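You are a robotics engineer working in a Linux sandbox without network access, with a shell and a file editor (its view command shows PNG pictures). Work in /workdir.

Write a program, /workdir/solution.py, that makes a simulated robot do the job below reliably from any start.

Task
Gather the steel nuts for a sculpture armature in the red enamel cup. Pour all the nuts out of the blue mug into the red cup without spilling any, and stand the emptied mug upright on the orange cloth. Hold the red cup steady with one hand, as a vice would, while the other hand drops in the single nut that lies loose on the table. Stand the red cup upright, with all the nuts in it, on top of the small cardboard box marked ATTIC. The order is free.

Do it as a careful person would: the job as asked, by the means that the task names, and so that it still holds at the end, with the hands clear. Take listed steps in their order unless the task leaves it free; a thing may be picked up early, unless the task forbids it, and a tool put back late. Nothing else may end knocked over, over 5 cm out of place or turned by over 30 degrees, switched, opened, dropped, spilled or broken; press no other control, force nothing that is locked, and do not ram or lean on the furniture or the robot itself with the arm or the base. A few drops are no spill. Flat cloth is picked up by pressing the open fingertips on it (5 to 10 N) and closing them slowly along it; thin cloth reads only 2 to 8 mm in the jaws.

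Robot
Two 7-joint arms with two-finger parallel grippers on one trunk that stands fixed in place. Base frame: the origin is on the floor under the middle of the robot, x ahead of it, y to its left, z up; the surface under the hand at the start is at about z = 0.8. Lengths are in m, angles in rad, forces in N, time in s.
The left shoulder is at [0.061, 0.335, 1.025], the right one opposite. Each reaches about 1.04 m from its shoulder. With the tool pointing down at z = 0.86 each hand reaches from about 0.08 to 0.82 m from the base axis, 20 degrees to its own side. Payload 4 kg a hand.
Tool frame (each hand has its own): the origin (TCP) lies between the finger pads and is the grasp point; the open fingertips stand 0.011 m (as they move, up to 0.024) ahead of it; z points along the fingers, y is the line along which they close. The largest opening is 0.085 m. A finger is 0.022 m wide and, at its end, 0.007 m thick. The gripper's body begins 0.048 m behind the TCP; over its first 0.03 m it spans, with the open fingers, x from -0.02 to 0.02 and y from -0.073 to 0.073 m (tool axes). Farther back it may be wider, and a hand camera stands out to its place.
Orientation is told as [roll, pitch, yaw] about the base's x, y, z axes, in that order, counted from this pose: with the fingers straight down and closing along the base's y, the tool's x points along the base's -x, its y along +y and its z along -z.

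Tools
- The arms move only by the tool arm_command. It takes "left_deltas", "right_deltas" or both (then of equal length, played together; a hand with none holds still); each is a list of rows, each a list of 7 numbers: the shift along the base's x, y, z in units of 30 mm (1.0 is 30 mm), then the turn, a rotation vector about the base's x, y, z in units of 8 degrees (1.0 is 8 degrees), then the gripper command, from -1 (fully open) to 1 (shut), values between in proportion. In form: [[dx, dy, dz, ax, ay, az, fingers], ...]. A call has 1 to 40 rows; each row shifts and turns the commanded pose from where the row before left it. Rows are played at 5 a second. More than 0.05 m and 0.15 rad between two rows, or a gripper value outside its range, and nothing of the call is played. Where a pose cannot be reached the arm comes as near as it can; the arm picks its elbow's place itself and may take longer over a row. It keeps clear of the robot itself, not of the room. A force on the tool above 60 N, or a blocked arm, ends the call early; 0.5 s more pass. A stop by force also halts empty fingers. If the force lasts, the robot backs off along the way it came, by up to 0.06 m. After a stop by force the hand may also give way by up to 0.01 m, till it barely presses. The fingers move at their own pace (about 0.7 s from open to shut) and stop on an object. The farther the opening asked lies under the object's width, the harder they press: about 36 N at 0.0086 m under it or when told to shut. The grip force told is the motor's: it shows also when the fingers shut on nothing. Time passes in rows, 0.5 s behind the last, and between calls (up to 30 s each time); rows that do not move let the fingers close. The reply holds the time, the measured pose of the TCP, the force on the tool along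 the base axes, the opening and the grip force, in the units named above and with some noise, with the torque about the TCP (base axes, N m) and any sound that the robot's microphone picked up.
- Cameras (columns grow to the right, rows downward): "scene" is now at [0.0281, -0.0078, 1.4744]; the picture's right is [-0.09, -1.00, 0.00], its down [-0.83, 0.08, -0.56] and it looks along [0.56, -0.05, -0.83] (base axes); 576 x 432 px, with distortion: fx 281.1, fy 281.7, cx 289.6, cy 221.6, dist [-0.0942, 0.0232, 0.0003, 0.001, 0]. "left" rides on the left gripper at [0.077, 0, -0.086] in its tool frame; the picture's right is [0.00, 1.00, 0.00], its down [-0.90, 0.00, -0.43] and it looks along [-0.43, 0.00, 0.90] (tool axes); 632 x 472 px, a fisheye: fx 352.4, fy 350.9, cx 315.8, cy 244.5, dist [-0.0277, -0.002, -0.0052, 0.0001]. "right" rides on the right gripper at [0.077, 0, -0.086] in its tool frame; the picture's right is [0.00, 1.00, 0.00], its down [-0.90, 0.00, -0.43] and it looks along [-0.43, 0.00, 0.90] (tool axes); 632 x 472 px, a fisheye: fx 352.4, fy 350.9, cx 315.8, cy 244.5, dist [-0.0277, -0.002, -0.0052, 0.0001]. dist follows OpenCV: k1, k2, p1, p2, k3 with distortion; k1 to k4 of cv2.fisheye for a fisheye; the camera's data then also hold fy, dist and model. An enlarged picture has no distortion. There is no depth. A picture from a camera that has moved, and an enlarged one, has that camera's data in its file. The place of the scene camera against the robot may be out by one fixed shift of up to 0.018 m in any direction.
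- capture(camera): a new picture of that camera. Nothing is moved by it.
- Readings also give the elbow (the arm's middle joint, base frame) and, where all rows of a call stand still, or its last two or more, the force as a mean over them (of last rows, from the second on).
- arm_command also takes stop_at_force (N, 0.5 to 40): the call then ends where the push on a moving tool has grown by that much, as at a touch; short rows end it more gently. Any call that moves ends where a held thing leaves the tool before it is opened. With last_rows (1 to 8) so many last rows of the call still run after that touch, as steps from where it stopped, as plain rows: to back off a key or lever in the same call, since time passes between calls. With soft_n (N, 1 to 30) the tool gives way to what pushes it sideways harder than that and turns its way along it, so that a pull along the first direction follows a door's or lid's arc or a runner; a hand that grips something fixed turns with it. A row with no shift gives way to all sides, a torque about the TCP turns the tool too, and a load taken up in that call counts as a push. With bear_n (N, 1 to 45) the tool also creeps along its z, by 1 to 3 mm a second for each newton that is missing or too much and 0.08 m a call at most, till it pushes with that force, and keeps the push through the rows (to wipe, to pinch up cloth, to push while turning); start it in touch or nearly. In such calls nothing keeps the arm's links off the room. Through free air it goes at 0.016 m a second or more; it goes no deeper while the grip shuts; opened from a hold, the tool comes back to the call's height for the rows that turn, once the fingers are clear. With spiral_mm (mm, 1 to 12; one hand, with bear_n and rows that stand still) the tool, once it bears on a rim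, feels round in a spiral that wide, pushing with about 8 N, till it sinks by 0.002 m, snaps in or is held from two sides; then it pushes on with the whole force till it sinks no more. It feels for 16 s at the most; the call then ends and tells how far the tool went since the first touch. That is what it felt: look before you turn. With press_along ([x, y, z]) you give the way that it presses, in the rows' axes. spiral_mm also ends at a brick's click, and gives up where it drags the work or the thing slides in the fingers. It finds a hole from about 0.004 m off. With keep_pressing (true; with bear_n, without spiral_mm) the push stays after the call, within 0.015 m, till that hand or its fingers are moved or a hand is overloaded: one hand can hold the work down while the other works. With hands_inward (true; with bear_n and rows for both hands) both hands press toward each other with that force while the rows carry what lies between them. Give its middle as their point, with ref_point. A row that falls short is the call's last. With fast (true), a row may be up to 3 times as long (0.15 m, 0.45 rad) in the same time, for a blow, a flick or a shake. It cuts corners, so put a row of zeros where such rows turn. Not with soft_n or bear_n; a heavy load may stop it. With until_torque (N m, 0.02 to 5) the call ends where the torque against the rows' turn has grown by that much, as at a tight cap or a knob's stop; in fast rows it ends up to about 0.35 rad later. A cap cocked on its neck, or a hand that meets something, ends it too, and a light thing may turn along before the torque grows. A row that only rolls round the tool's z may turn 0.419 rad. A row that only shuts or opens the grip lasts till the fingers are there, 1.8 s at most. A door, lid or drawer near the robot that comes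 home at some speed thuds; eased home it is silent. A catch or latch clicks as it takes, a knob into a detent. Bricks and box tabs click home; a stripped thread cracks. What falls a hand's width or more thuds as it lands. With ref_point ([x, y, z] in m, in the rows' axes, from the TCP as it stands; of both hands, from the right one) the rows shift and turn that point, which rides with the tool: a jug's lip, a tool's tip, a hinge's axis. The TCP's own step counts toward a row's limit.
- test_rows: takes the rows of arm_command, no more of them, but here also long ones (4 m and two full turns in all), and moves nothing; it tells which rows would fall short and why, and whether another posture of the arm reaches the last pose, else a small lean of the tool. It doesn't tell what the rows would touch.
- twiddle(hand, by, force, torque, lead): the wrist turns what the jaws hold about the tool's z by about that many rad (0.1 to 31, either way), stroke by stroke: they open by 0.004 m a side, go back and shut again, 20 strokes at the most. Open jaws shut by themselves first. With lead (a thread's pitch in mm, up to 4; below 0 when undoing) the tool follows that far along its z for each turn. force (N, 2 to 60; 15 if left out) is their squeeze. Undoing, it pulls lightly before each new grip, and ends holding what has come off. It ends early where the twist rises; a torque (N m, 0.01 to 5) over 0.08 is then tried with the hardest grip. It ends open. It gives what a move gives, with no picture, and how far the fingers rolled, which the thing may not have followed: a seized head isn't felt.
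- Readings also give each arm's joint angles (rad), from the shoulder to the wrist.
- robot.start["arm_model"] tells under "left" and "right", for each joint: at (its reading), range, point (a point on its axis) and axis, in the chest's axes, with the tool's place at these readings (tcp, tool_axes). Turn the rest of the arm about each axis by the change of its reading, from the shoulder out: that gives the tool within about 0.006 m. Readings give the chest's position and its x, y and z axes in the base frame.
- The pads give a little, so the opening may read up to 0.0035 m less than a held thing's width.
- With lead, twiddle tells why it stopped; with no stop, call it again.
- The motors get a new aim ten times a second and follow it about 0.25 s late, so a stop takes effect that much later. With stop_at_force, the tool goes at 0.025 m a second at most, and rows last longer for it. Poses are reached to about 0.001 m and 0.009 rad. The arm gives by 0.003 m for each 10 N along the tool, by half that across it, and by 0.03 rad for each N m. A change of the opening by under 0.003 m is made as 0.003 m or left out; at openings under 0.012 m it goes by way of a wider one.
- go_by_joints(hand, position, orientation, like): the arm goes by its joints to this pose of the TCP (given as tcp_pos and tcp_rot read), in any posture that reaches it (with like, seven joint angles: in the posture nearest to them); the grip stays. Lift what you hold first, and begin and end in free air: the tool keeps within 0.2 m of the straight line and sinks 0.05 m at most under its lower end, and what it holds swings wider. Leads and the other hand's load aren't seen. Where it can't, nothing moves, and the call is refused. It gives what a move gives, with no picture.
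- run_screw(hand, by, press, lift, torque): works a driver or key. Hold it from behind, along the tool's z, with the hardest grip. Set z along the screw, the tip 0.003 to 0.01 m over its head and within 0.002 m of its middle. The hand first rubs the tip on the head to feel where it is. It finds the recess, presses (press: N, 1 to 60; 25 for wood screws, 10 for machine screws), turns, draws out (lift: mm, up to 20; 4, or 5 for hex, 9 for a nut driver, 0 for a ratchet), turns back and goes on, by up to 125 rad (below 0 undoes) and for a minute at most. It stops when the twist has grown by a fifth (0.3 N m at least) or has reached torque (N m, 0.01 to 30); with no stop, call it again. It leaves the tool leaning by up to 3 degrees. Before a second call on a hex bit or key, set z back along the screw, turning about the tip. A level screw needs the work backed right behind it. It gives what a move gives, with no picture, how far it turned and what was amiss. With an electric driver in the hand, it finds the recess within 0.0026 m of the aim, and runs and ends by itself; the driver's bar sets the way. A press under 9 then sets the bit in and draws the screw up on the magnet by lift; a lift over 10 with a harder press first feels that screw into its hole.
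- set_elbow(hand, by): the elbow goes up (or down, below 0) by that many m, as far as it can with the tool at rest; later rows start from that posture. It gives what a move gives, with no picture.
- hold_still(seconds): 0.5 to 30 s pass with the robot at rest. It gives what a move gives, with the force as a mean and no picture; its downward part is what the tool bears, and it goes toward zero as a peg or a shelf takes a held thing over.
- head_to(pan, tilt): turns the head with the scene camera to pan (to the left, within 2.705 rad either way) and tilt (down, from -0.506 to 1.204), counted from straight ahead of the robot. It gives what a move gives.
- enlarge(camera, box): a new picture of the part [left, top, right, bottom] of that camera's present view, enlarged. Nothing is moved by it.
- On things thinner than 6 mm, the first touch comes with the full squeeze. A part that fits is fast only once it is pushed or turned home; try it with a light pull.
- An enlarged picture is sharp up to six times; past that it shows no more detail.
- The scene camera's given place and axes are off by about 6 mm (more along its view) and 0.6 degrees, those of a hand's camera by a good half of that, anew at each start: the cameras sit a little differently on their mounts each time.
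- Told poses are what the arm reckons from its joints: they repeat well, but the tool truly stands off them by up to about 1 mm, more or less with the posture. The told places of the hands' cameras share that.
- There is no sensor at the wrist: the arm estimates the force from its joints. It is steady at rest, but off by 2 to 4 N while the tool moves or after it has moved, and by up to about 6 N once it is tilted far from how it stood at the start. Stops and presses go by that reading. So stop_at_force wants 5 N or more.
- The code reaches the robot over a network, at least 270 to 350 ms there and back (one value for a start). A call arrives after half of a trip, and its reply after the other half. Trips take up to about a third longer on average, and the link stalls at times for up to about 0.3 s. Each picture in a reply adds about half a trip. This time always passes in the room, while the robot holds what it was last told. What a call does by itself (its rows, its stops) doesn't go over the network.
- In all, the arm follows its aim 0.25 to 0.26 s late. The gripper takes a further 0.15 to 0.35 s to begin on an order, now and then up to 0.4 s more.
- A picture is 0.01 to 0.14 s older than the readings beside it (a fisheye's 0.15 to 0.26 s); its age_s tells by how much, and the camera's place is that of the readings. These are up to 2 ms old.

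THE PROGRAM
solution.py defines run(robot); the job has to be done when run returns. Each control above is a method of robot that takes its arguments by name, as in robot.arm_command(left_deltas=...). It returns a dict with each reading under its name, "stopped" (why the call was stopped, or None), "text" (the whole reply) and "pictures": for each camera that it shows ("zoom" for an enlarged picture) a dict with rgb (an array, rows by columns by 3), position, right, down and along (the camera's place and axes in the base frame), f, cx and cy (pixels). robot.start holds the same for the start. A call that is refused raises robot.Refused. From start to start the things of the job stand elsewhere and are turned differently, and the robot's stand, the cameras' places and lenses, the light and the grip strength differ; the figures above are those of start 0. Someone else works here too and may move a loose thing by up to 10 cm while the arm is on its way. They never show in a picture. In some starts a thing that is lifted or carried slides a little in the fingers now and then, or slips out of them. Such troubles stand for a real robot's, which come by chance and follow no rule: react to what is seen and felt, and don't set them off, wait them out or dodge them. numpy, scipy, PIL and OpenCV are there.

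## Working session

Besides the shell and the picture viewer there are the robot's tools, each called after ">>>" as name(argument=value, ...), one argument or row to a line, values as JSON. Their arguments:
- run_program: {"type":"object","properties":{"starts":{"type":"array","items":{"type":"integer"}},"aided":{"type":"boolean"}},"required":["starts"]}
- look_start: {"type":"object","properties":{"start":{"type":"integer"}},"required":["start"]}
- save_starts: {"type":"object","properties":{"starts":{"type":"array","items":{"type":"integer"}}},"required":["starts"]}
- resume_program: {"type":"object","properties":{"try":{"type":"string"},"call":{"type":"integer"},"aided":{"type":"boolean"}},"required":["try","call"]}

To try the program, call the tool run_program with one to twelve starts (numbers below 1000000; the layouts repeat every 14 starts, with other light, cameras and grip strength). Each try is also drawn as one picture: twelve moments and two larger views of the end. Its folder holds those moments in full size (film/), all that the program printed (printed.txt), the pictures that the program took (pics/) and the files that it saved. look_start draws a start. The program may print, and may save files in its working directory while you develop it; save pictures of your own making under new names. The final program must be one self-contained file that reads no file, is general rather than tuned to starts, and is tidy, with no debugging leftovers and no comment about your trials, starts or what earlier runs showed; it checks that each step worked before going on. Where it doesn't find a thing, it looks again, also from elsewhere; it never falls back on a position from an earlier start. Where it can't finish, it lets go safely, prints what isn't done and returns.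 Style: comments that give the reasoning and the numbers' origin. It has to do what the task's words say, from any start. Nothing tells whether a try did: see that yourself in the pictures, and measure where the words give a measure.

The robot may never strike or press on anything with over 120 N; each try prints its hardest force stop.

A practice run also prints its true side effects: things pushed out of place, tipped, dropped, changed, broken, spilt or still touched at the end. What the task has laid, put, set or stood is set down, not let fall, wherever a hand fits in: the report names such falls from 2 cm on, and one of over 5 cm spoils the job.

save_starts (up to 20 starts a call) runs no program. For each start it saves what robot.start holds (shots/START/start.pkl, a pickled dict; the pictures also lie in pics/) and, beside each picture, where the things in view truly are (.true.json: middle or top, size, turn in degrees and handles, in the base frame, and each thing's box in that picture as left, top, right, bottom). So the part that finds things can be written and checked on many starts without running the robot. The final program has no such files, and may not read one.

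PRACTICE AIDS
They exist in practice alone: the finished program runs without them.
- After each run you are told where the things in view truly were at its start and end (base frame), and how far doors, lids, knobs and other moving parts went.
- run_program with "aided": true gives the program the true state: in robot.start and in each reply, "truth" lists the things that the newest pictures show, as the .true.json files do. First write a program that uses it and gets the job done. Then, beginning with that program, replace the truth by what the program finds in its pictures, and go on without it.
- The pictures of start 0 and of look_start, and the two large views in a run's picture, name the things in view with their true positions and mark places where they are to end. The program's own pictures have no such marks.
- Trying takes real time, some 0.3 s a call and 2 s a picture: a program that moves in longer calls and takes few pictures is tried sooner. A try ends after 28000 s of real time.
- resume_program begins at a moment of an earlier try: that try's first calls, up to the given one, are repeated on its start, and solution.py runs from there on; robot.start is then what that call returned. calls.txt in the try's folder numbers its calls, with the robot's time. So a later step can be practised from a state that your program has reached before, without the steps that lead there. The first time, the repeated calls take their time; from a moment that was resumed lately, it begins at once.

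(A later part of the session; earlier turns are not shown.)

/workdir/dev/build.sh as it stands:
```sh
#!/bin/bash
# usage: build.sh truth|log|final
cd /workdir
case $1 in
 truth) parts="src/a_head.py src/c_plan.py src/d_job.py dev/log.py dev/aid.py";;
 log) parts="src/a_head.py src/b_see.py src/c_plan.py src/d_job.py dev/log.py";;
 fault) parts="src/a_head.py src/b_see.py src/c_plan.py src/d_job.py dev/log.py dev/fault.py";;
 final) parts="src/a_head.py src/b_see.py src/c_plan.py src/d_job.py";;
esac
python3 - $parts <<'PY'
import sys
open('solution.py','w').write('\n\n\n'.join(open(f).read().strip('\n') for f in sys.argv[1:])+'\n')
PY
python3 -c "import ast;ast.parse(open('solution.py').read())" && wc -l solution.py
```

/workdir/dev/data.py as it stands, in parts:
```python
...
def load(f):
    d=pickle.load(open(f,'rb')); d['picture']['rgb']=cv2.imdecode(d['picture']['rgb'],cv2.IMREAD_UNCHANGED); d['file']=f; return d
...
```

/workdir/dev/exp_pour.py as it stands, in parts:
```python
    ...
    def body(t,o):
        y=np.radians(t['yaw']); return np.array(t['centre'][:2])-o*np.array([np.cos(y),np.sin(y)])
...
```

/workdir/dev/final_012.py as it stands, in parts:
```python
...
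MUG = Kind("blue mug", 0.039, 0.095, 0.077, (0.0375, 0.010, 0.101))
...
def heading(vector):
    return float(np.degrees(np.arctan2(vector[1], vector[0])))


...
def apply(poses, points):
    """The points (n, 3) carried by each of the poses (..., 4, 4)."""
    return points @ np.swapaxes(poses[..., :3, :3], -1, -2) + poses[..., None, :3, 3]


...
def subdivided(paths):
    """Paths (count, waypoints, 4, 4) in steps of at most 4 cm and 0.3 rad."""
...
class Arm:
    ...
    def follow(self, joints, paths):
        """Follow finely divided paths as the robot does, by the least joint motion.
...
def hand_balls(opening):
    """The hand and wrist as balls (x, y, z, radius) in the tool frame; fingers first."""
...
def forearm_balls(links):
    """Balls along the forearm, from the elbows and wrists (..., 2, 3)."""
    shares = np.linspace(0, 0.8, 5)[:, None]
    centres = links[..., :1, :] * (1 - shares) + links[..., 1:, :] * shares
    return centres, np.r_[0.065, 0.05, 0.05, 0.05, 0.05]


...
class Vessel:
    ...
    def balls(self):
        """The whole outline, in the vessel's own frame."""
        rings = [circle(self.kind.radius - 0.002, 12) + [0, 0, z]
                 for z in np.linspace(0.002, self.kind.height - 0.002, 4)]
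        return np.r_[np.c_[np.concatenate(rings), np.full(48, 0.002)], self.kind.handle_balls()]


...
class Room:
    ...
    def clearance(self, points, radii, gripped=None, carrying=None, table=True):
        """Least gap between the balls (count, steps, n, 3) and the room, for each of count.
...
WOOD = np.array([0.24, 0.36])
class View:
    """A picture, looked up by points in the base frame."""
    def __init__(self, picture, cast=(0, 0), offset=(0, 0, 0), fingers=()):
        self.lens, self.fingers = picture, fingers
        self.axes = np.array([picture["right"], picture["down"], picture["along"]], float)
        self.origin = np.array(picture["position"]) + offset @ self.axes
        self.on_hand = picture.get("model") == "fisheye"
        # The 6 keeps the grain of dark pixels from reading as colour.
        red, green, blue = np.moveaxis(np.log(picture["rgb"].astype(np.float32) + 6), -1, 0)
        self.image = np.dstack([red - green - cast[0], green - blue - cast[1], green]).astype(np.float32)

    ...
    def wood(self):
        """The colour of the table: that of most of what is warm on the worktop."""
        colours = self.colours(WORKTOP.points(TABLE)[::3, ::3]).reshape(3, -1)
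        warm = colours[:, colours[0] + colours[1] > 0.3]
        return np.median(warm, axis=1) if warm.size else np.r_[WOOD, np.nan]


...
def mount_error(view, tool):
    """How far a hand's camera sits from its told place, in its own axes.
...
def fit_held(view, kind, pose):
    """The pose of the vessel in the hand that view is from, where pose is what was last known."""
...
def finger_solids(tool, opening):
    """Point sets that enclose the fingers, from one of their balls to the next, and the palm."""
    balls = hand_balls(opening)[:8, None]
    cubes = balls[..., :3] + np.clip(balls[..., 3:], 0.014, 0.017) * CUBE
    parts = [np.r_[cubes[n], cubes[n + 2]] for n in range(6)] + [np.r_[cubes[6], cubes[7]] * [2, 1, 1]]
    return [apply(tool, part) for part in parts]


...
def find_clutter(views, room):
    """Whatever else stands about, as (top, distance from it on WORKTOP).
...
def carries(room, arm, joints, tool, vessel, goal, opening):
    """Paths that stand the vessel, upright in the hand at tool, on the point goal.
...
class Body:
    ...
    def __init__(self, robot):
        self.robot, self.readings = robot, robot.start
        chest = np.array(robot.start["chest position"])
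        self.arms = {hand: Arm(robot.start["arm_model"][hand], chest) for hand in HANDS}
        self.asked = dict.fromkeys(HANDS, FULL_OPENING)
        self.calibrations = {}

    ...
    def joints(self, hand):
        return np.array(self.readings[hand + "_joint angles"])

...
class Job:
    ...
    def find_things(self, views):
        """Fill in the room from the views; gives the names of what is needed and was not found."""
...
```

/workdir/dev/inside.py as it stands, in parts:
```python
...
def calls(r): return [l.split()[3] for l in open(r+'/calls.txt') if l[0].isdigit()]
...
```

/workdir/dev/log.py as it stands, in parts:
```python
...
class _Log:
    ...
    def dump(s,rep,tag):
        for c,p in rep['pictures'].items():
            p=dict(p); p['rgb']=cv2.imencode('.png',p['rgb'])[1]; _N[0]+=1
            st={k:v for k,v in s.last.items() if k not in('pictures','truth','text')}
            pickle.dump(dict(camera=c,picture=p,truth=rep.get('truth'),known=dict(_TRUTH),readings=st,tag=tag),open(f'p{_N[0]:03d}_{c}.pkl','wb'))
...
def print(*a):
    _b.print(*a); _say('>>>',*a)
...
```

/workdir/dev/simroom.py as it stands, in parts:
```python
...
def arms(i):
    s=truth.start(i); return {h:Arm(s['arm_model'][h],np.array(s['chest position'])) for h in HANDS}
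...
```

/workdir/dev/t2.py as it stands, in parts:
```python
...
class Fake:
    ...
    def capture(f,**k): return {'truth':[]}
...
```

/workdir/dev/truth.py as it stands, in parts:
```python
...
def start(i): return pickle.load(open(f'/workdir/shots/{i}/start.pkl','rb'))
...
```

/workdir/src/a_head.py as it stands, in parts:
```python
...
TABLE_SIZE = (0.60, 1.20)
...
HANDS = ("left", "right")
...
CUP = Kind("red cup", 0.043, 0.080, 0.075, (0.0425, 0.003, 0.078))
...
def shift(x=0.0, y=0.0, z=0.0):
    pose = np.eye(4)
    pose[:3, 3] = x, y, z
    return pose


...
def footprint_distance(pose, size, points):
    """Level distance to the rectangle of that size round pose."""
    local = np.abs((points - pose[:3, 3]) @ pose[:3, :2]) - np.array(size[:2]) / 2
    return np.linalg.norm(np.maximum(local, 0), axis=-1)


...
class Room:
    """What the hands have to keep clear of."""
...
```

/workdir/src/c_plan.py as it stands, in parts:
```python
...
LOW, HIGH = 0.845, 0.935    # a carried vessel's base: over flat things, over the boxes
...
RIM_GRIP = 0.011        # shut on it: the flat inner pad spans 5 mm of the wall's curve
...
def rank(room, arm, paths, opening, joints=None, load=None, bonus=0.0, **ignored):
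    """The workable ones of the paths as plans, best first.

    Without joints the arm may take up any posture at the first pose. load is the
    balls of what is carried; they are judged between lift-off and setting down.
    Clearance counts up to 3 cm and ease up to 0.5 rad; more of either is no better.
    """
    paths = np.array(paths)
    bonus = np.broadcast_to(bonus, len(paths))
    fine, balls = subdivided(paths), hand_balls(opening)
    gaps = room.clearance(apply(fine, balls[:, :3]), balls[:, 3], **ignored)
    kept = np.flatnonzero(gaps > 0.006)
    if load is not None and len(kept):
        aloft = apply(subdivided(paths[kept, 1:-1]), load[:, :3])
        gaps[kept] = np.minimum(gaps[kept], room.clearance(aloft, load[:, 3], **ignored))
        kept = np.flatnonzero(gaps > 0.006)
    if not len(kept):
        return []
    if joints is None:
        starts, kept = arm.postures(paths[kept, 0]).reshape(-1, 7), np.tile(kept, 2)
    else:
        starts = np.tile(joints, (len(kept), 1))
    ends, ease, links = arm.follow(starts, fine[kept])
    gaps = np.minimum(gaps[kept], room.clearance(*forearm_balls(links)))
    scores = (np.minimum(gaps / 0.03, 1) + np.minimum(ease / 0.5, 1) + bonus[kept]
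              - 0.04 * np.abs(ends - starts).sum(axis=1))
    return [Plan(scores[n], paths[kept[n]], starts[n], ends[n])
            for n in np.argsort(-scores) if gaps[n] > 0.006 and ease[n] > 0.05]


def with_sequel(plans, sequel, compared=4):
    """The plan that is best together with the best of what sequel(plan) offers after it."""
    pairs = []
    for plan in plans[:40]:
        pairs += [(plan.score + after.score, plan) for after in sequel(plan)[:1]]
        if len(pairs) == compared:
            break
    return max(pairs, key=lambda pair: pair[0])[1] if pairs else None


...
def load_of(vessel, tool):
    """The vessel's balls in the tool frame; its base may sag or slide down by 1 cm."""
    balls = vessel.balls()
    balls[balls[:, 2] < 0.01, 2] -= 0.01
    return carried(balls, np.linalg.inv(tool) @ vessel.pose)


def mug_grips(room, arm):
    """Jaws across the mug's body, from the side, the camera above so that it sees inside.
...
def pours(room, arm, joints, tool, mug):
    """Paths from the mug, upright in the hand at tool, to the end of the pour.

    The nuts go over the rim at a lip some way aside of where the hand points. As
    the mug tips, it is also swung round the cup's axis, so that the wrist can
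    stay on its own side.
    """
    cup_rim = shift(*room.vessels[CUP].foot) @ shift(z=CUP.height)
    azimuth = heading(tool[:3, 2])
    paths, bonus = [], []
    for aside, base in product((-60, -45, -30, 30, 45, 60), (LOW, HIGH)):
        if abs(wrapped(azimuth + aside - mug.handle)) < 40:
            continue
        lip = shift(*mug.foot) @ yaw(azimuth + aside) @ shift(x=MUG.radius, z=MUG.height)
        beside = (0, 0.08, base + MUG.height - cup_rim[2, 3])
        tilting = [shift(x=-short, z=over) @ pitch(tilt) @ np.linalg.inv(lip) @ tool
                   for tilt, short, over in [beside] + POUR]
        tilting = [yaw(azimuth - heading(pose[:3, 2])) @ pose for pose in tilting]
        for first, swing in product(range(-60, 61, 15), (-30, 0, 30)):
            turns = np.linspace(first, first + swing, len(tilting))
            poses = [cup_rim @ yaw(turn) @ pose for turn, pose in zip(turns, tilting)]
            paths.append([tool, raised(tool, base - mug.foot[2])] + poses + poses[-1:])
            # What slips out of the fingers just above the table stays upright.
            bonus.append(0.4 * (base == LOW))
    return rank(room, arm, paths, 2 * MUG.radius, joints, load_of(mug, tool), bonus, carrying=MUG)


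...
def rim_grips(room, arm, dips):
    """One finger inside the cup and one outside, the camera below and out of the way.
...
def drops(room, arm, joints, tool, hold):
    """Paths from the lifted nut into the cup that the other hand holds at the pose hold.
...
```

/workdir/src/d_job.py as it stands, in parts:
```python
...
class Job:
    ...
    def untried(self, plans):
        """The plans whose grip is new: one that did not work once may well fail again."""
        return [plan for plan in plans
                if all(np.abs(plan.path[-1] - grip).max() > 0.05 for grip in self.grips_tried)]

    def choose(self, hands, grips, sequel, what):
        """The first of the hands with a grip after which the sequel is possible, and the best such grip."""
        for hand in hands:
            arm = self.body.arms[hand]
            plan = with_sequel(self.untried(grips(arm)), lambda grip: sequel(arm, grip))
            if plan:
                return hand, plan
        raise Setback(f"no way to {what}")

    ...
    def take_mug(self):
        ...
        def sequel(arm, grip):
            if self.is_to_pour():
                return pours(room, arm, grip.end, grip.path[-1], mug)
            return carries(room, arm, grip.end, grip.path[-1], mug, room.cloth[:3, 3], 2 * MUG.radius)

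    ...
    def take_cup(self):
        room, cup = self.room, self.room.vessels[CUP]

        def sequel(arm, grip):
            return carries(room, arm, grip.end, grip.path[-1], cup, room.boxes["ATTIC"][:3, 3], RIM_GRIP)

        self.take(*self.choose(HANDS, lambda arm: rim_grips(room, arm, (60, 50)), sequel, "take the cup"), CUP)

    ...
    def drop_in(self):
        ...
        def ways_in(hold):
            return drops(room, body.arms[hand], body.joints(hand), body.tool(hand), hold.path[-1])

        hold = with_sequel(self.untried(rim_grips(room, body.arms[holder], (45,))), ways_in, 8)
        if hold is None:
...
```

>>> run_program(
  starts=[114],
  aided=true,
)

```text
start 114: the program ran to its end; ended at 298 s after 138 calls; force stops 0; side effects: none; picture: runs/013_start114/film.png
truly, at the start (base frame, m): mug middle [0.413, -0.082, 0.847], turned 90.0 degrees; enamel mug middle [0.279, 0.045, 0.84], turned -71.0 degrees; steel nut middle [0.413, -0.086, 0.811], turned 90.0 degrees; steel nut middle [0.413, -0.114, 0.811], turned 90.0 degrees; duster middle [0.627, -0.148, 0.801], its own corners [[0.722, -0.235, 0.801], [0.715, -0.058, 0.801], [0.538, -0.064, 0.801], [0.544, -0.24, 0.801]], 100% lying open; steel nut middle [0.324, -0.076, 0.804], turned -20.0 degrees; stored box middle [0.721, 0.053, 0.85], turned 169.0 degrees; cash box key middle [0.535, -0.4, 0.901], turned 90.0 degrees; stuffed envelope middle [0.433, -0.3, 0.812], turned -90.0 degrees; stuffed envelope middle [0.433, -0.3, 0.804], turned -90.0 degrees; cash box lock middle [0.535, -0.4, 0.877], turned to -0.0 degrees (shut 0.0, open 90.0); moisture meter switch middle [0.433, 0.243, 0.833], slid to 0.0 (shut 0.0, open 0.022); cash box lid middle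 [0.588, -0.4, 0.878], turned to -0.0 degrees (shut 0.0, open 100.0); moisture meter middle [0.452, 0.202, 0.812], turned -70.0 degrees; cash box middle [0.59, -0.4, 0.83], turned -90.0 degrees
truly, at the end (base frame, m): mug middle [0.652, -0.168, 0.848], turned -8.0 degrees; enamel mug middle [0.736, 0.061, 0.94], turned 3.0 degrees; duster middle [0.627, -0.148, 0.801], its own corners [[0.722, -0.235, 0.801], [0.715, -0.058, 0.801], [0.538, -0.064, 0.801], [0.544, -0.24, 0.801]], 100% lying open; stored box middle [0.721, 0.053, 0.85], turned 169.0 degrees; cash box key middle [0.535, -0.4, 0.901], turned 90.0 degrees; cash box lid middle [0.588, -0.4, 0.878], turned to -0.0 degrees (shut 0.0, open 100.0); stuffed envelope middle [0.433, -0.3, 0.812], turned -90.0 degrees; cash box middle [0.59, -0.4, 0.83], turned -90.0 degrees; moisture meter switch middle [0.433, 0.243, 0.833], slid to 0.0 (shut 0.0, open 0.022); stuffed envelope middle [0.433, -0.3, 0.804], turned -90.0 degrees; moisture meter middle [0.452, 0.202, 0.812], turned -70.0 degrees; stored box middle [0.713, 0.35, 0.85], turned -90.0 degrees
truly, parts that move: cash box lock turns from 0 (shut) to 90 (open) degrees: -0 at the start, -0 to -0 on the way, -0 at the end; moisture meter switch slides from 0 (shut) to 22 (open) mm: 0 at the start, 0 to 0 on the way, 0 at the end; cash box lid turns from 0 (shut) to 100 (open) degrees: -0 at the start, -0 to -0 on the way, -0 at the end
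All steps are done.
```

```bash
cd /workdir && cat > solution.py <<'E'
import pickle
def run(robot):
    r=robot.capture(camera="right")
    pickle.dump(({k:v for k,v in robot.start.items() if k!='pictures'},r),open('state.pk','wb'))
E
python3 - <<'E'
import glob,os,cv2,numpy as np
r='/workdir/runs/012_start114'
C=[l.split()[3] for l in open(r+'/calls.txt') if l[0].isdigit()]
P=sorted(f for f in glob.glob(r+'/pics/*.png') if not os.path.basename(f).startswith('000'))
at=dict(zip([i+1 for i,c in enumerate(C) if c=='capture'],P))
ims=[]
for k in (38,40,57,58,60,61):
    im=cv2.resize(cv2.imread(at[k]),(421,315)); cv2.putText(im,f'call {k} '+at[k][-9:],(5,20),0,.6,(0,255,255),2); ims.append(im)
cv2.imwrite('/workdir/dev/m.png',np.vstack([np.hstack(ims[0::2]),np.hstack(ims[1::2])]))
E
```

```text
(no output)
```

>>> resume_program(
  try="012_start114",
  call=37,
  aided=true,
)

```text
start 114: the program ran to its end; ended at 77 s after 1 calls; force stops 0; side effects: old mug is still touched; picture: runs/014_start114/film.png
truly, at the start (base frame, m): mug middle [0.413, -0.082, 0.847], turned 90.0 degrees; enamel mug middle [0.279, 0.045, 0.84], turned -71.0 degrees; steel nut middle [0.413, -0.086, 0.811], turned 90.0 degrees; steel nut middle [0.413, -0.114, 0.811], turned 90.0 degrees; duster middle [0.627, -0.148, 0.801], its own corners [[0.722, -0.235, 0.801], [0.715, -0.058, 0.801], [0.538, -0.064, 0.801], [0.544, -0.24, 0.801]], 100% lying open; steel nut middle [0.324, -0.076, 0.804], turned -20.0 degrees; stored box middle [0.721, 0.053, 0.85], turned 169.0 degrees; cash box key middle [0.535, -0.4, 0.901], turned 90.0 degrees; stuffed envelope middle [0.433, -0.3, 0.812], turned -90.0 degrees; stuffed envelope middle [0.433, -0.3,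 0.804], turned -90.0 degrees; cash box lock middle [0.535, -0.4, 0.877], turned to -0.0 degrees (shut 0.0, open 90.0); moisture meter switch middle [0.433, 0.243, 0.833], slid to 0.0 (shut 0.0, open 0.022); cash box lid middle [0.588, -0.4, 0.878], turned to -0.0 degrees (shut 0.0, open 100.0); moisture meter middle [0.452, 0.202, 0.812], turned -70.0 degrees; cash box middle [0.59, -0.4, 0.83], turned -90.0 degrees
truly, at the end (base frame, m): mug middle [0.26, -0.041, 0.889], turned 126.0 degrees; enamel mug middle [0.28, 0.045, 0.84], turned -71.0 degrees; steel nut middle [0.248, 0.058, 0.808], turned 37.0 degrees; steel nut middle [0.295, 0.043, 0.814], turned -165.0 degrees; duster middle [0.627, -0.148, 0.801], its own corners [[0.722, -0.235, 0.801], [0.715, -0.058, 0.801], [0.538, -0.064, 0.801], [0.544, -0.24, 0.801]], 100% lying open; steel nut middle [0.324, -0.076, 0.804], turned -20.0 degrees; stored box middle [0.721, 0.053, 0.85], turned 169.0 degrees; stuffed envelope middle [0.433, -0.3, 0.812], turned -90.0 degrees; stuffed envelope middle [0.433, -0.3, 0.804], turned -90.0 degrees; moisture meter switch middle [0.433, 0.243, 0.833], slid to 0.0 (shut 0.0, open 0.022); moisture meter middle [0.452, 0.202, 0.812], turned -70.0 degrees; stored box middle [0.713, 0.35, 0.85], turned -90.0 degrees; cash box key middle [0.535, -0.4, 0.901], turned 90.0 degrees
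truly, parts that move: cash box lock turns from 0 (shut) to 90 (open) degrees: -0 at the start, -0 to -0 on the way, -0 at the end; moisture meter switch slides from 0 (shut) to 22 (open) mm: 0 at the start, 0 to 0 on the way, 0 at the end; cash box lid turns from 0 (shut) to 100 (open) degrees: -0 at the start, -0 to -0 on the way, -0 at the end
```

View /workdir/dev/m.png

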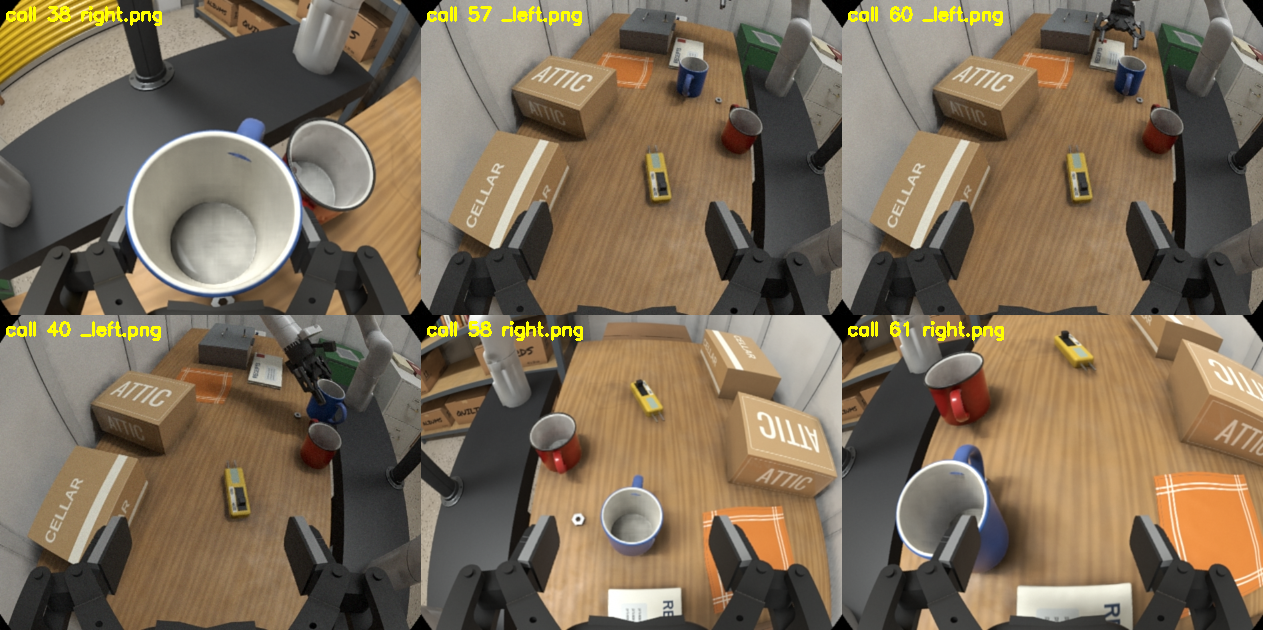

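```bash
cd /workdir && cp dev/final_012.py solution.py && cat > dev/t41.py <<'E'
import pickle,glob,os,json
exec(open('/workdir/solution.py').read())
r='/workdir/runs/012_start114'
C=[l.split()[3] for l in open(r+'/calls.txt') if l[0].isdigit()]
P=sorted(f for f in glob.glob(r+'/pics/*.png') if not os.path.basename(f).startswith('000'))
at=dict(zip([i+1 for i,c in enumerate(C) if c=='capture'],P))
def pic(f):
    d=json.load(open(f[:-4]+'.json')); d['rgb']=cv2.imread(f)[...,::-1]; return d
st,rep=pickle.load(open('/workdir/runs/014_start114/state.pk','rb'))
def tool_of(p):
    R=np.array([p['right'],p['down'],p['along']]).T@np.array([[0,1,0],[-.9,0,-.436],[-.436,0,.9]]); T=np.eye(4); T[:3,:3]=Rotation.from_matrix(R).as_matrix(); T[:3,3]=p['position']-T[:3,:3]@[.077,0,-.086]; return T
V=[]; cal={}
for k,c in zip((3,4,5),('scene','left','right')):
    p=pic(at[k]); raw=View(p); t=None if c=='scene' else tool_of(p)
    cal[c]=(raw.wood()[:2]-WOOD,np.zeros(3) if t is None else mount_error(raw,t)); V.append(View(p,*cal[c],[] if t is None else finger_solids(t,.085)))
class R: start=st
if 'arm_model' not in st: print('no model',st.keys())
job=Job(R); print(job.find_things(V)); room=job.room; room.clutter=find_clutter(V,room)
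print('table',room.table[:3,3],heading(room.table[:3,0]))
tool=job.body.tool('right'); q=job.body.joints('right'); print(q,tool[:3,3],job.body.arms['right'].limits)
mug=Vessel(MUG,np.array([.271,-.056,.842]),126)
arm=job.body.arms['right']
import builtins
def rank2(room,arm,paths,opening,joints=None,load=None,bonus=0.,**ig):
    paths=np.array(paths); fine,balls=subdivided(paths),hand_balls(opening)
    g=room.clearance(apply(fine,balls[:,:3]),balls[:,3],**ig); l=room.clearance(apply(subdivided(paths[:,1:-1]),load[:,:3]),load[:,3],**ig)
    e,ease,links=arm.follow(np.tile(joints,(len(paths),1)),fine); f=room.clearance(*forearm_balls(links))
    print('n',len(paths),'hand ok',(g>.006).sum(),g.max(),'load ok',(l>.006).sum(),l.max(),'ease ok',(ease>.05).sum(),ease.max(),'forearm',(f>.006).sum(),'all',((g>.006)&(l>.006)&(ease>.05)&(f>.006)).sum())
    print('start gaps',room.clearance(apply(fine[:1,:1],balls[:,:3]),balls[:,3],**ig),room.clearance(apply(fine[:1,:1],load[:,:3]),load[:,3],**ig))
rank=rank2
carries(room,arm,q,tool,mug,room.cloth[:3,3],.077)
p=pic(at[38]); v=View(p,*cal['right']); 
for nm,g in (('true',mug.pose),):
    f=fit_held(v,MUG,g); print(f[:3,3],np.degrees(np.arccos(f[2,2])))
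print(room.vessels)
E
OMP_NUM_THREADS=1 python3 dev/t41.py
```

```text
[]
table [ 0.532 -0.044  0.8  ] 0.0
[ 0.073  0.717 -0.391  1.805 -0.489  1.285  2.463] [ 0.275  -0.0587  0.917 ] [[-3.05433 -2.19911 -3.05433  0.03491 -3.05433 -2.04204 -3.05433]
 [ 3.05433  2.19911  3.05433  2.53073  3.05433  2.04204  3.05433]]
n 228 hand ok 60 0.027727436784869636 load ok 114 0.05562536286612985 ease ok 84 0.5927070656758975 forearm 214 all 5
start gaps [0.03630765] [0.00767371]
[ 0.27422928 -0.05786612  0.84207324] 2.2500110233015453
{Kind(name='blue mug', radius=0.039, height=0.095, handle_reach=0.077, outline=(0.0375, 0.01, 0.101)): Vessel(kind=Kind(name='blue mug', radius=0.039, height=0.095, handle_reach=0.077, outline=(0.0375, 0.01, 0.101)), foot=array([ 0.41328144, -0.09865524,  0.8       ]), handle=np.int64(90)), Kind(name='red cup', radius=0.043, height=0.08, handle_reach=0.075, outline=(0.0425, 0.003, 0.078)): Vessel(kind=Kind(name='red cup', radius=0.043, height=0.08, handle_reach=0.075, outline=(0.0425, 0.003, 0.078)), foot=array([0.27268489, 0.05730098, 0.8       ]), handle=np.int64(285))}
```

```bash
cd /workdir && cat > dev/t42.py <<'E'
import pickle,glob,os,json,sys,time
for f in ('a_head','b_see','c_plan','d_job'): exec(open(f'/workdir/src/{f}.py').read())
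def pic(f):
    d=json.load(open(f[:-4]+'.json')); d['rgb']=cv2.imread(f)[...,::-1]; return d
def tool_of(p):
    R=np.array([p['right'],p['down'],p['along']]).T@np.array([[0,1,0],[-.9,0,-.436],[-.436,0,.9]]); T=np.eye(4); T[:3,:3]=Rotation.from_matrix(R).as_matrix(); T[:3,3]=p['position']-T[:3,:3]@[.077,0,-.086]; return T
st=pickle.load(open('/workdir/shots/0/start.pkl','rb'))
class R: start=st
def room_for(r):
    job=Job(R); c=f'/tmp/room_{os.path.basename(r)}.pk'
    if os.path.exists(c):
        d=pickle.load(open(c,'rb')); job.room=Room(d[0],d[1],{k:Vessel(k,*d[2][k.name]) for k in(MUG,CUP)},*d[3:]); return job
    P=sorted(f for f in glob.glob(r+'/pics/*.png') if not os.path.basename(f).startswith('000'))[:3]; V=[]
    for f in P:
        p=pic(f); raw=View(p); t=None if 'scene' in f else tool_of(p)
        V.append(View(p,raw.wood()[:2]-WOOD,np.zeros(3) if t is None else mount_error(raw,t),[] if t is None else finger_solids(t,.085)))
    job.find_things(V); m=job.room; m.clutter=find_clutter(V,m)
    pickle.dump((m.table,m.cloth,{k.name:(v.foot,v.handle) for k,v in m.vessels.items()},m.boxes,m.clutter,m.nuts),open(c,'wb')); return job
def edge(room,P):
    l=np.array(TABLE_SIZE)/2-np.abs((P[:,:3,3]-room.table[:3,3])@room.table[:3,:2]); return l.min(axis=1)
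for r in sorted(glob.glob(sys.argv[1])):
    job=room_for(r); room=job.room; mug=room.vessels[MUG]; got={}
    job.take=lambda h,p,k:got.update(h=h,p=p); t0=time.time(); job.take_mug(); h,g=got['h'],got['p']; arm=job.body.arms[h]
    po=pours(room,arm,g.end,g.path[-1],mug)[0]; grip=np.linalg.inv(g.path[-1])@mug.pose; M=po.path@grip
    q=arm.follow(g.end[None],subdivided(po.path[None,:3]))[0][0]; m2=Vessel(MUG,M[2,:3,3],heading(M[2,:3,0]))
    ca=carries(room,arm,q,po.path[2],m2,room.cloth[:3,3],.077)
    L=load_of(mug,g.path[-1]); gap=room.clearance(apply(subdivided(po.path[None,1:]),L[:,:3]),L[:,3],carrying=MUG)[0]; ease=arm.follow(g.end[None],subdivided(po.path[None]))[1][0]
    job.take_cup(); g2=got['p']; cup=room.vessels[CUP]; cc=carries(room,job.body.arms[got['h']],g2.end,g2.path[-1],cup,room.boxes['ATTIC'][:3,3],RIM_GRIP)[0]; K=cc.path@np.linalg.inv(g2.path[-1])@cup.pose
    print(r[-3:],int(r[-3:])%14,h[0],'z%.2f'%M[1,2,3],'edge',np.round(edge(room,M@shift(z=.05))*100).astype(int)[:9],'gap %.3f ease %.2f'%(gap,ease),'carries',len(ca),'| cup',got['h'][0],np.round(edge(room,K)*100).astype(int)[[0,2,3,5,6]],np.round(K[[1,3,4],2,3],2),flush=True)
E
export OMP_NUM_THREADS=1; (python3 dev/t42.py 'runs/010*' > /tmp/a.txt &  python3 dev/t42.py 'runs/012_start11[2-6]' > /tmp/b.txt; wait); cat /tmp/a.txt /tmp/b.txt
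```

```text
100 2 r z0.84 edge [18 18  7  4 -1 -3 -3 -2  0] gap 0.011 ease 0.31 carries 24 | cup l [ 4 11 18 27 11] [0.85 0.85 0.94]
101 3 r z0.84 edge [17 17 15 14 14 15 17 19 20] gap 0.017 ease 0.48 carries 17 | cup l [23 23 23 27 16] [0.94 0.94 0.94]
102 4 r z0.84 edge [ 5  5  2 -1 -3 -3 -2 -1  1] gap 0.013 ease 0.33 carries 11 | cup l [ 5  8 12 21 30] [0.84 0.84 0.94]
103 5 r z0.84 edge [16 16  5  2  0  0  2  3  5] gap 0.017 ease 0.46 carries 16 | cup l [ 8 22 25 17  8] [0.84 0.84 0.94]
104 6 r z0.84 edge [16 16 28 29 29 26 23 21 20] gap 0.018 ease 0.35 carries 22 | cup l [19 24 29 21 10] [0.84 0.84 0.94]
105 7 r z0.85 edge [14 14 18 18 19 22 24 26 27] gap 0.011 ease 0.49 carries 4 | cup l [29 30 28 21 12] [0.84 0.84 0.94]
106 8 r z0.85 edge [14 14 15 15 12  7  4  3  2] gap 0.018 ease 0.20 carries 17 | cup l [ 3  9 14 29 15] [0.85 0.85 0.94]
107 9 r z0.84 edge [17 17 17 17 15 12 10  8  7] gap 0.014 ease 0.49 carries 36 | cup l [ 6 18 29 20 10] [0.85 0.85 0.94]
108 10 r z0.84 edge [ 4  4 16 15 14 11  8  6  5] gap 0.017 ease 0.48 carries 20 | cup l [ 4 15 26 27 20] [0.84 0.84 0.94]
109 11 r z0.84 edge [6 6 5 3 2 2 4 5 7] gap 0.013 ease 0.51 carries 12 | cup l [11 16 21 28 16] [0.84 0.84 0.94]
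110 12 r z0.84 edge [17 17 27 27 26 22 19 17 16] gap 0.018 ease 0.27 carries 29 | cup l [16 21 27 22 10] [0.85 0.85 0.94]
111 13 r z0.84 edge [10 10  3  1  0  1  2  4  5] gap 0.013 ease 0.50 carries 17 | cup l [ 9  9  9 20 28] [0.94 0.94 0.94]
112 0 r z0.84 edge [15 15 21 21 20 16 13 11 10] gap 0.018 ease 0.28 carries 27 | cup l [10 16 22 24 10] [0.84 0.84 0.94]
113 1 r z0.84 edge [ 9  9 18 19 19 18 15 13 11] gap 0.017 ease 0.48 carries 51 | cup l [10 22 25 16  8] [0.84 0.84 0.94]
114 2 r z0.84 edge [18 18  4  0 -3 -4 -3 -2  0] gap 0.012 ease 0.48 carries 0 | cup l [ 4 11 18 26 10] [0.84 0.84 0.94]
115 3 r z0.84 edge [17 17 15 14 14 15 17 19 21] gap 0.017 ease 0.48 carries 17 | cup l [23 23 23 26 16] [0.94 0.94 0.94]
116 4 r z0.84 edge [ 4  4  1 -2 -3 -4 -3 -2  0] gap 0.013 ease 0.34 carries 10 | cup l [ 4  8 11 20 29] [0.84 0.84 0.94]
```

```bash
cd /workdir && python3 - <<'E'
p='src/c_plan.py'; s=open(p).read()
def rep(a,b):
    global s
    assert s.count(a)==1,a
    s=s.replace(a,b)
rep('''    bonus = np.broadcast_to(bonus, len(paths))
''','''    bonus = np.zeros(len(paths)) + bonus
''')
rep('''        gaps[kept] = np.minimum(gaps[kept], room.clearance(aloft, load[:, 3], **ignored))
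''','''        gaps[kept] = np.minimum(gaps[kept], room.clearance(aloft, load[:, 3], **ignored))
        # Within a vessel's height of the table's edge, one that slips could end on the floor.
        exposure = footprint_distance(room.table, np.array(TABLE_SIZE) - 2 * MUG.height, aloft.mean(axis=2))
        bonus[kept] -= exposure.mean(axis=1) / 0.05
''')
open(p,'w').write(s)
E
export OMP_NUM_THREADS=1; (python3 dev/t42.py 'runs/010*' > /tmp/a.txt &  python3 dev/t42.py 'runs/012_start11[2-6]' > /tmp/b.txt; wait); cat /tmp/a.txt /tmp/b.txt
```

```text
100 2 r z0.84 edge [18 18 16 15 13 10  7  5  5] gap 0.017 ease 0.34 carries 41 | cup l [ 4 11 18 27 11] [0.85 0.85 0.94]
101 3 r z0.84 edge [17 17 15 14 14 15 17 19 20] gap 0.017 ease 0.48 carries 17 | cup l [23 23 23 27 16] [0.94 0.94 0.94]
102 4 r z0.85 edge [ 5  5 13 14 14 13 12 10  9] gap 0.010 ease 0.13 carries 12 | cup l [ 5  8 12 21 30] [0.84 0.84 0.94]
103 5 r z0.84 edge [16 16 20 20 18 14 11 10  9] gap 0.013 ease 0.27 carries 27 | cup l [ 8 22 25 17  8] [0.84 0.84 0.94]
104 6 r z0.84 edge [16 16 28 29 29 26 23 21 20] gap 0.018 ease 0.35 carries 22 | cup l [19 24 29 21 10] [0.84 0.84 0.94]
105 7 r z0.85 edge [14 14 18 18 19 22 24 26 27] gap 0.011 ease 0.49 carries 4 | cup l [29 30 28 21 12] [0.84 0.84 0.94]
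106 8 r z0.85 edge [14 14 14 14 13 10  8  6  5] gap 0.018 ease 0.17 carries 17 | cup l [ 3  9 14 29 15] [0.85 0.85 0.94]
107 9 r z0.84 edge [17 17 17 17 15 12 10  8  7] gap 0.014 ease 0.49 carries 36 | cup l [ 6 18 29 20 10] [0.85 0.85 0.94]
108 10 r z0.84 edge [ 4  4 16 15 14 11  8  6  5] gap 0.017 ease 0.48 carries 20 | cup l [ 4 15 26 27 20] [0.84 0.84 0.94]
109 11 r z0.84 edge [ 6  6 19 20 20 19 17 15 14] gap 0.013 ease 0.52 carries 54 | cup l [11 16 21 28 16] [0.84 0.84 0.94]
110 12 r z0.84 edge [17 17 27 27 26 22 19 17 16] gap 0.018 ease 0.27 carries 29 | cup l [16 21 27 22 10] [0.85 0.85 0.94]
111 13 r z0.84 edge [10 10  3  1  0  1  2  4  5] gap 0.013 ease 0.50 carries 17 | cup l [ 9  9  9 20 28] [0.94 0.94 0.94]
112 0 r z0.84 edge [15 15 21 21 20 16 13 11 10] gap 0.018 ease 0.28 carries 27 | cup l [10 16 22 24 10] [0.84 0.84 0.94]
113 1 r z0.84 edge [ 9  9 18 19 19 18 15 13 11] gap 0.017 ease 0.48 carries 51 | cup l [10 22 25 16  8] [0.84 0.84 0.94]
114 2 r z0.84 edge [18 18 16 15 12  9  7  6  5] gap 0.018 ease 0.43 carries 21 | cup l [ 4 11 18 26 10] [0.84 0.84 0.94]
115 3 r z0.84 edge [17 17 15 14 14 15 17 19 21] gap 0.017 ease 0.48 carries 17 | cup l [23 23 23 26 16] [0.94 0.94 0.94]
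116 4 r z0.84 edge [ 4  4 12 13 13 12 11 10  8] gap 0.008 ease 0.13 carries 15 | cup l [ 4  8 11 20 29] [0.84 0.84 0.94]
```

```bash
cd /workdir && cat > dev/t43.py <<'E'
src=open('/workdir/dev/t42.py').read(); exec(src[:src.index('for r in sorted(glob.glob(sys.argv[1]))')])
for r in sys.argv[1:]:
    job=room_for(r); room=job.room; mug=room.vessels[MUG]; print(r)
    for h in HANDS[::-1]:
        arm=job.body.arms[h]; G=mug_grips(room,arm); out=[]; t0=time.time()
        for n,g in enumerate(G[:24]):
            P=pours(room,arm,g.end,g.path[-1],mug)
            if not P: continue
            po=P[0]; grip=np.linalg.inv(g.path[-1])@mug.pose; M=po.path@grip
            L=load_of(mug,g.path[-1]); F=subdivided(po.path[None,1:]); B=hand_balls(.078)
            gap=room.clearance(apply(F,L[:,:3]),L[:,3],carrying=MUG)[0]; hg=room.clearance(apply(F,B[:,:3]),B[:,3],carrying=MUG)[0]; ease=arm.follow(g.end[None],subdivided(po.path[None]))[1][0]
            out.append((g.score+po.score,f'{h[0]} #{n} az {heading(g.path[-1][:3,2]):.0f} g {g.score:.2f} p {po.score:.2f} z{M[1,2,3]:.2f} edge {np.round(edge(room,M@shift(z=.05))*100).astype(int)[2:7]} gap {gap:.3f} hand {hg:.3f} ease {ease:.2f}'))
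        print(len(G),len(out),'%.0fs'%(time.time()-t0))
        for s,l in sorted(out,reverse=True)[:5]: print('  %.2f'%s,l)
E
export OMP_NUM_THREADS=1; (python3 dev/t43.py runs/010_start102 runs/010_start106 > /tmp/a.txt &  python3 dev/t43.py runs/010_start111 runs/012_start116 > /tmp/b.txt; wait); cat /tmp/a.txt /tmp/b.txt
```

```text
runs/010_start102
18 9 9s
  2.46 r #1 az 120 g 1.89 p 0.57 z0.85 edge [13 14 14 13 12] gap 0.010 hand 0.013 ease 0.13
  2.20 r #4 az 105 g 1.57 p 0.63 z0.84 edge [13 14 14 13 12] gap 0.012 hand 0.013 ease 0.13
  1.88 r #10 az 135 g 1.29 p 0.59 z0.84 edge [13 14 14 13 12] gap 0.012 hand 0.013 ease 0.13
  1.59 r #13 az 90 g 1.04 p 0.55 z0.84 edge [13 14 14 13 12] gap 0.010 hand 0.013 ease 0.09
  1.00 r #8 az 105 g 1.46 p -0.46 z0.84 edge [ 8  4  0 -2 -2] gap 0.013 hand 0.009 ease 0.28
2 2 2s
  1.72 l #0 az -120 g 1.22 p 0.50 z0.94 edge [16 15 12 10  8] gap 0.017 hand 0.009 ease 0.29
  0.50 l #1 az -120 g 1.14 p -0.65 z0.94 edge [ 8  5  0 -3 -2] gap 0.014 hand 0.022 ease 0.24
runs/010_start106
12 8 7s
  2.52 r #1 az 120 g 1.71 p 0.81 z0.85 edge [14 14 13 10  8] gap 0.018 hand 0.020 ease 0.17
  2.36 r #3 az 105 g 1.56 p 0.79 z0.84 edge [14 14 13 10  8] gap 0.017 hand 0.020 ease 0.16
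  2.33 r #2 az 90 g 1.67 p 0.66 z0.84 edge [14 14 13 10  8] gap 0.013 hand 0.020 ease 0.15
  1.93 r #6 az 75 g 1.24 p 0.69 z0.84 edge [14 14 13 11  9] gap 0.011 hand 0.009 ease 0.14
  1.83 r #8 az 135 g 1.02 p 0.81 z0.84 edge [14 14 13 10  8] gap 0.017 hand 0.020 ease 0.18
6 2 3s
  2.62 l #0 az -120 g 1.23 p 1.38 z0.85 edge [15 15 13  9  6] gap 0.018 hand 0.020 ease 0.43
  1.21 l #1 az -120 g 1.23 p -0.02 z0.85 edge [12  9  3 -3 -3] gap 0.014 hand 0.029 ease 0.22
runs/010_start111
18 10 9s
  2.40 r #0 az 105 g 1.93 p 0.47 z0.84 edge [3 1 0 1 2] gap 0.013 hand 0.013 ease 0.50
  2.39 r #2 az 105 g 1.93 p 0.46 z0.84 edge [6 3 1 1 2] gap 0.013 hand 0.009 ease 0.57
  2.28 r #1 az 105 g 1.93 p 0.35 z0.84 edge [ 3  0 -1  1  3] gap 0.013 hand 0.009 ease 0.53
  2.17 r #7 az 105 g 1.75 p 0.43 z0.84 edge [6 3 2 1 2] gap 0.013 hand 0.013 ease 0.41
  2.15 r #8 az 90 g 1.63 p 0.52 z0.84 edge [9 5 2 1 2] gap 0.013 hand 0.020 ease 0.36
8 8 4s
  1.53 l #1 az 30 g 1.14 p 0.38 z0.84 edge [-1 -2 -1  5  9] gap 0.012 hand 0.027 ease 0.34
  1.42 l #3 az -120 g 1.13 p 0.29 z0.94 edge [20 19 16 14 12] gap 0.008 hand 0.009 ease 0.11
  1.38 l #2 az -120 g 1.13 p 0.25 z0.94 edge [9 6 2 0 3] gap 0.017 hand 0.024 ease 0.33
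  1.28 l #5 az 45 g 1.07 p 0.21 z0.84 edge [-1 -2 -1  5  9] gap 0.011 hand 0.027 ease 0.30
  1.28 l #0 az 30 g 1.14 p 0.13 z0.84 edge [-3 -2  0  5  8] gap 0.009 hand 0.020 ease 0.29
runs/012_start116
18 8 7s
  2.35 r #1 az 120 g 1.89 p 0.45 z0.84 edge [12 13 13 12 11] gap 0.008 hand 0.013 ease 0.13
  2.10 r #4 az 105 g 1.59 p 0.51 z0.84 edge [12 13 13 12 11] gap 0.010 hand 0.013 ease 0.13
  1.76 r #10 az 135 g 1.28 p 0.48 z0.84 edge [12 13 13 12 11] gap 0.010 hand 0.013 ease 0.13
  1.50 r #13 az 90 g 1.05 p 0.45 z0.84 edge [12 13 13 12 11] gap 0.008 hand 0.013 ease 0.10
  0.87 r #6 az 105 g 1.48 p -0.60 z0.84 edge [ 7  3 -1 -3 -2] gap 0.013 hand 0.009 ease 0.29
2 2 1s
  1.90 l #0 az -120 g 1.22 p 0.69 z0.84 edge [14 12 10  7  5] gap 0.012 hand 0.009 ease 0.29
  0.35 l #1 az -120 g 1.15 p -0.80 z0.93 edge [ 7  4 -1 -4 -3] gap 0.014 hand 0.022 ease 0.24
```

```bash
cd /workdir && python3 - <<'E'
p='src/c_plan.py'; s=open(p).read()
def rep(a,b):
    global s
    assert s.count(a)==1,a
    s=s.replace(a,b)
rep('''    bonus = np.zeros(len(paths)) + bonus
''','''    bonus = np.broadcast_to(bonus, len(paths))
''')
rep('''        # Within a vessel's height of the table's edge, one that slips could end on the floor.
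        exposure = footprint_distance(room.table, np.array(TABLE_SIZE) - 2 * MUG.height, aloft.mean(axis=2))
        bonus[kept] -= exposure.mean(axis=1) / 0.05
''','')
rep('''            # What slips out of the fingers just above the table stays upright.
            bonus.append(0.4 * (base == LOW))
''','''            # A mug that slips out of the fingers just above the table stays upright;
            # within its own height of the table's edge it could end on the floor.
            foot = (poses[0] @ np.linalg.inv(tool) @ mug.pose)[:3, 3]
            exposure = footprint_distance(room.table, np.array(TABLE_SIZE) - 2 * MUG.height, foot)
            bonus.append(0.4 * (base == LOW) - exposure / 0.04)
''')
open(p,'w').write(s)
p='src/d_job.py'; s=open(p).read()
rep('''lambda grip: sequel(arm, grip))''','''lambda grip: sequel(arm, grip))''')
rep('''            return drops(room, body.arms[hand], body.joints(hand), body.tool(hand), hold.path[-1])

        hold = with_sequel(self.untried(rim_grips(room, body.arms[holder], (45,))), ways_in, 8)''','''            return drops(room, body.arms[hand], body.joints(hand), body.tool(hand), hold.path[-1])

        hold = with_sequel(self.untried(rim_grips(room, body.arms[holder], (45,))), ways_in)''')
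open(p,'w').write(s)
p='src/c_plan.py'; s=open(p).read()
rep('''def with_sequel(plans, sequel, compared=4):
    """The plan that is best together with the best of what sequel(plan) offers after it."""''','''def with_sequel(plans, sequel):
    """Of the first eight plans that sequel(plan) offers something after, the best together with that."""''')
rep("if len(pairs) == compared:","if len(pairs) == 8:")
open(p,'w').write(s)
E
export OMP_NUM_THREADS=1; (python3 dev/t42.py 'runs/010*' > /tmp/a.txt &  python3 dev/t42.py 'runs/012*' > /tmp/b.txt; wait); cat /tmp/a.txt /tmp/b.txt | sort -n -k2 | cut -c1-130
```

```text
112 0 r z0.84 edge [15 15 21 21 20 16 13 11 10] gap 0.018 ease 0.28 carries 27 | cup l [10 16 22 24 10] [0.84 0.84 0.94]
113 1 r z0.84 edge [ 9  9 18 19 19 18 15 13 11] gap 0.017 ease 0.48 carries 51 | cup l [10 22 25 16  8] [0.84 0.84 0.94]
100 2 r z0.84 edge [18 18 16 15 13 10  7  5  5] gap 0.017 ease 0.34 carries 41 | cup l [ 4 11 18 27 11] [0.85 0.85 0.94]
114 2 r z0.84 edge [18 18 16 15 12  9  7  6  5] gap 0.018 ease 0.43 carries 21 | cup l [ 4 11 18 26 10] [0.84 0.84 0.94]
101 3 r z0.84 edge [17 17 15 14 14 15 17 19 20] gap 0.017 ease 0.48 carries 17 | cup l [23 23 23 27 16] [0.94 0.94 0.94]
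115 3 r z0.84 edge [17 17 15 14 14 15 17 19 21] gap 0.017 ease 0.48 carries 17 | cup l [23 23 23 26 16] [0.94 0.94 0.94]
102 4 r z0.85 edge [ 5  5 13 14 14 13 12 10  9] gap 0.010 ease 0.13 carries 12 | cup l [ 5  8 12 21 30] [0.84 0.84 0.94]
116 4 r z0.84 edge [ 4  4 12 13 13 12 11 10  8] gap 0.008 ease 0.13 carries 15 | cup l [ 4  8 11 20 29] [0.84 0.84 0.94]
103 5 r z0.84 edge [16 16 12  8  3  1  2  3  4] gap 0.013 ease 0.41 carries 18 | cup l [ 8 22 25 17  8] [0.84 0.84 0.94]
117 5 r z0.84 edge [16 16 12  8  4  2  2  3  5] gap 0.013 ease 0.41 carries 17 | cup l [ 9 22 24 16  7] [0.84 0.84 0.94]
104 6 r z0.84 edge [16 16 28 29 29 26 23 21 20] gap 0.018 ease 0.35 carries 22 | cup l [19 24 29 21 10] [0.84 0.84 0.94]
118 6 r z0.84 edge [16 16 28 30 29 27 23 22 20] gap 0.018 ease 0.35 carries 41 | cup l [20 24 29 21 10] [0.84 0.84 0.94]
105 7 r z0.85 edge [14 14 18 18 19 22 24 26 27] gap 0.011 ease 0.49 carries 4 | cup l [29 30 28 21 12] [0.84 0.84 0.94]
119 7 r z0.84 edge [15 15 18 18 19 22 24 26 27] gap 0.011 ease 0.48 carries 19 | cup l [29 30 28 21 12] [0.84 0.84 0.94]
106 8 r z0.85 edge [14 14 15 15 12  7  4  3  2] gap 0.018 ease 0.20 carries 17 | cup l [ 3  9 14 29 15] [0.85 0.85 0.94]
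120 8 r z0.84 edge [14 14 15 15 13 10  7  6  5] gap 0.017 ease 0.45 carries 24 | cup l [ 3  9 14 29 15] [0.85 0.85 0.94]
107 9 r z0.84 edge [17 17 17 17 15 12 10  8  7] gap 0.014 ease 0.49 carries 36 | cup l [ 6 18 29 20 10] [0.85 0.85 0.94]
121 9 r z0.85 edge [17 17 17 17 14 11  8  7  6] gap 0.014 ease 0.38 carries 26 | cup l [ 6 18 29 20 10] [0.84 0.84 0.94]
108 10 r z0.84 edge [ 4  4 16 15 14 11  8  6  5] gap 0.017 ease 0.48 carries 20 | cup l [ 4 15 26 27 20] [0.84 0.84 0.94]
122 10 r z0.84 edge [ 4  4 15 15 13 11  8  6  5] gap 0.018 ease 0.48 carries 20 | cup l [ 4 15 26 27 20] [0.84 0.84 0.94]
109 11 r z0.84 edge [ 6  6 19 20 20 19 17 15 14] gap 0.013 ease 0.52 carries 54 | cup l [11 16 21 28 16] [0.84 0.84 0.94]
123 11 r z0.84 edge [ 7  7 20 21 21 19 17 16 14] gap 0.014 ease 0.52 carries 53 | cup l [11 16 21 27 16] [0.85 0.85 0.94]
110 12 r z0.84 edge [17 17 27 27 26 22 19 17 16] gap 0.018 ease 0.27 carries 29 | cup l [16 21 27 22 10] [0.85 0.85 0.94]
111 13 r z0.84 edge [10 10  9  5  2  1  2  3  5] gap 0.013 ease 0.40 carries 8 | cup l [ 9  9  9 20 28] [0.94 0.94 0.94]
```

```bash
cd /workdir && dev/build.sh final && awk 'length>118{print FNR": "length}' solution.py
```

```text
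1499 solution.py
```

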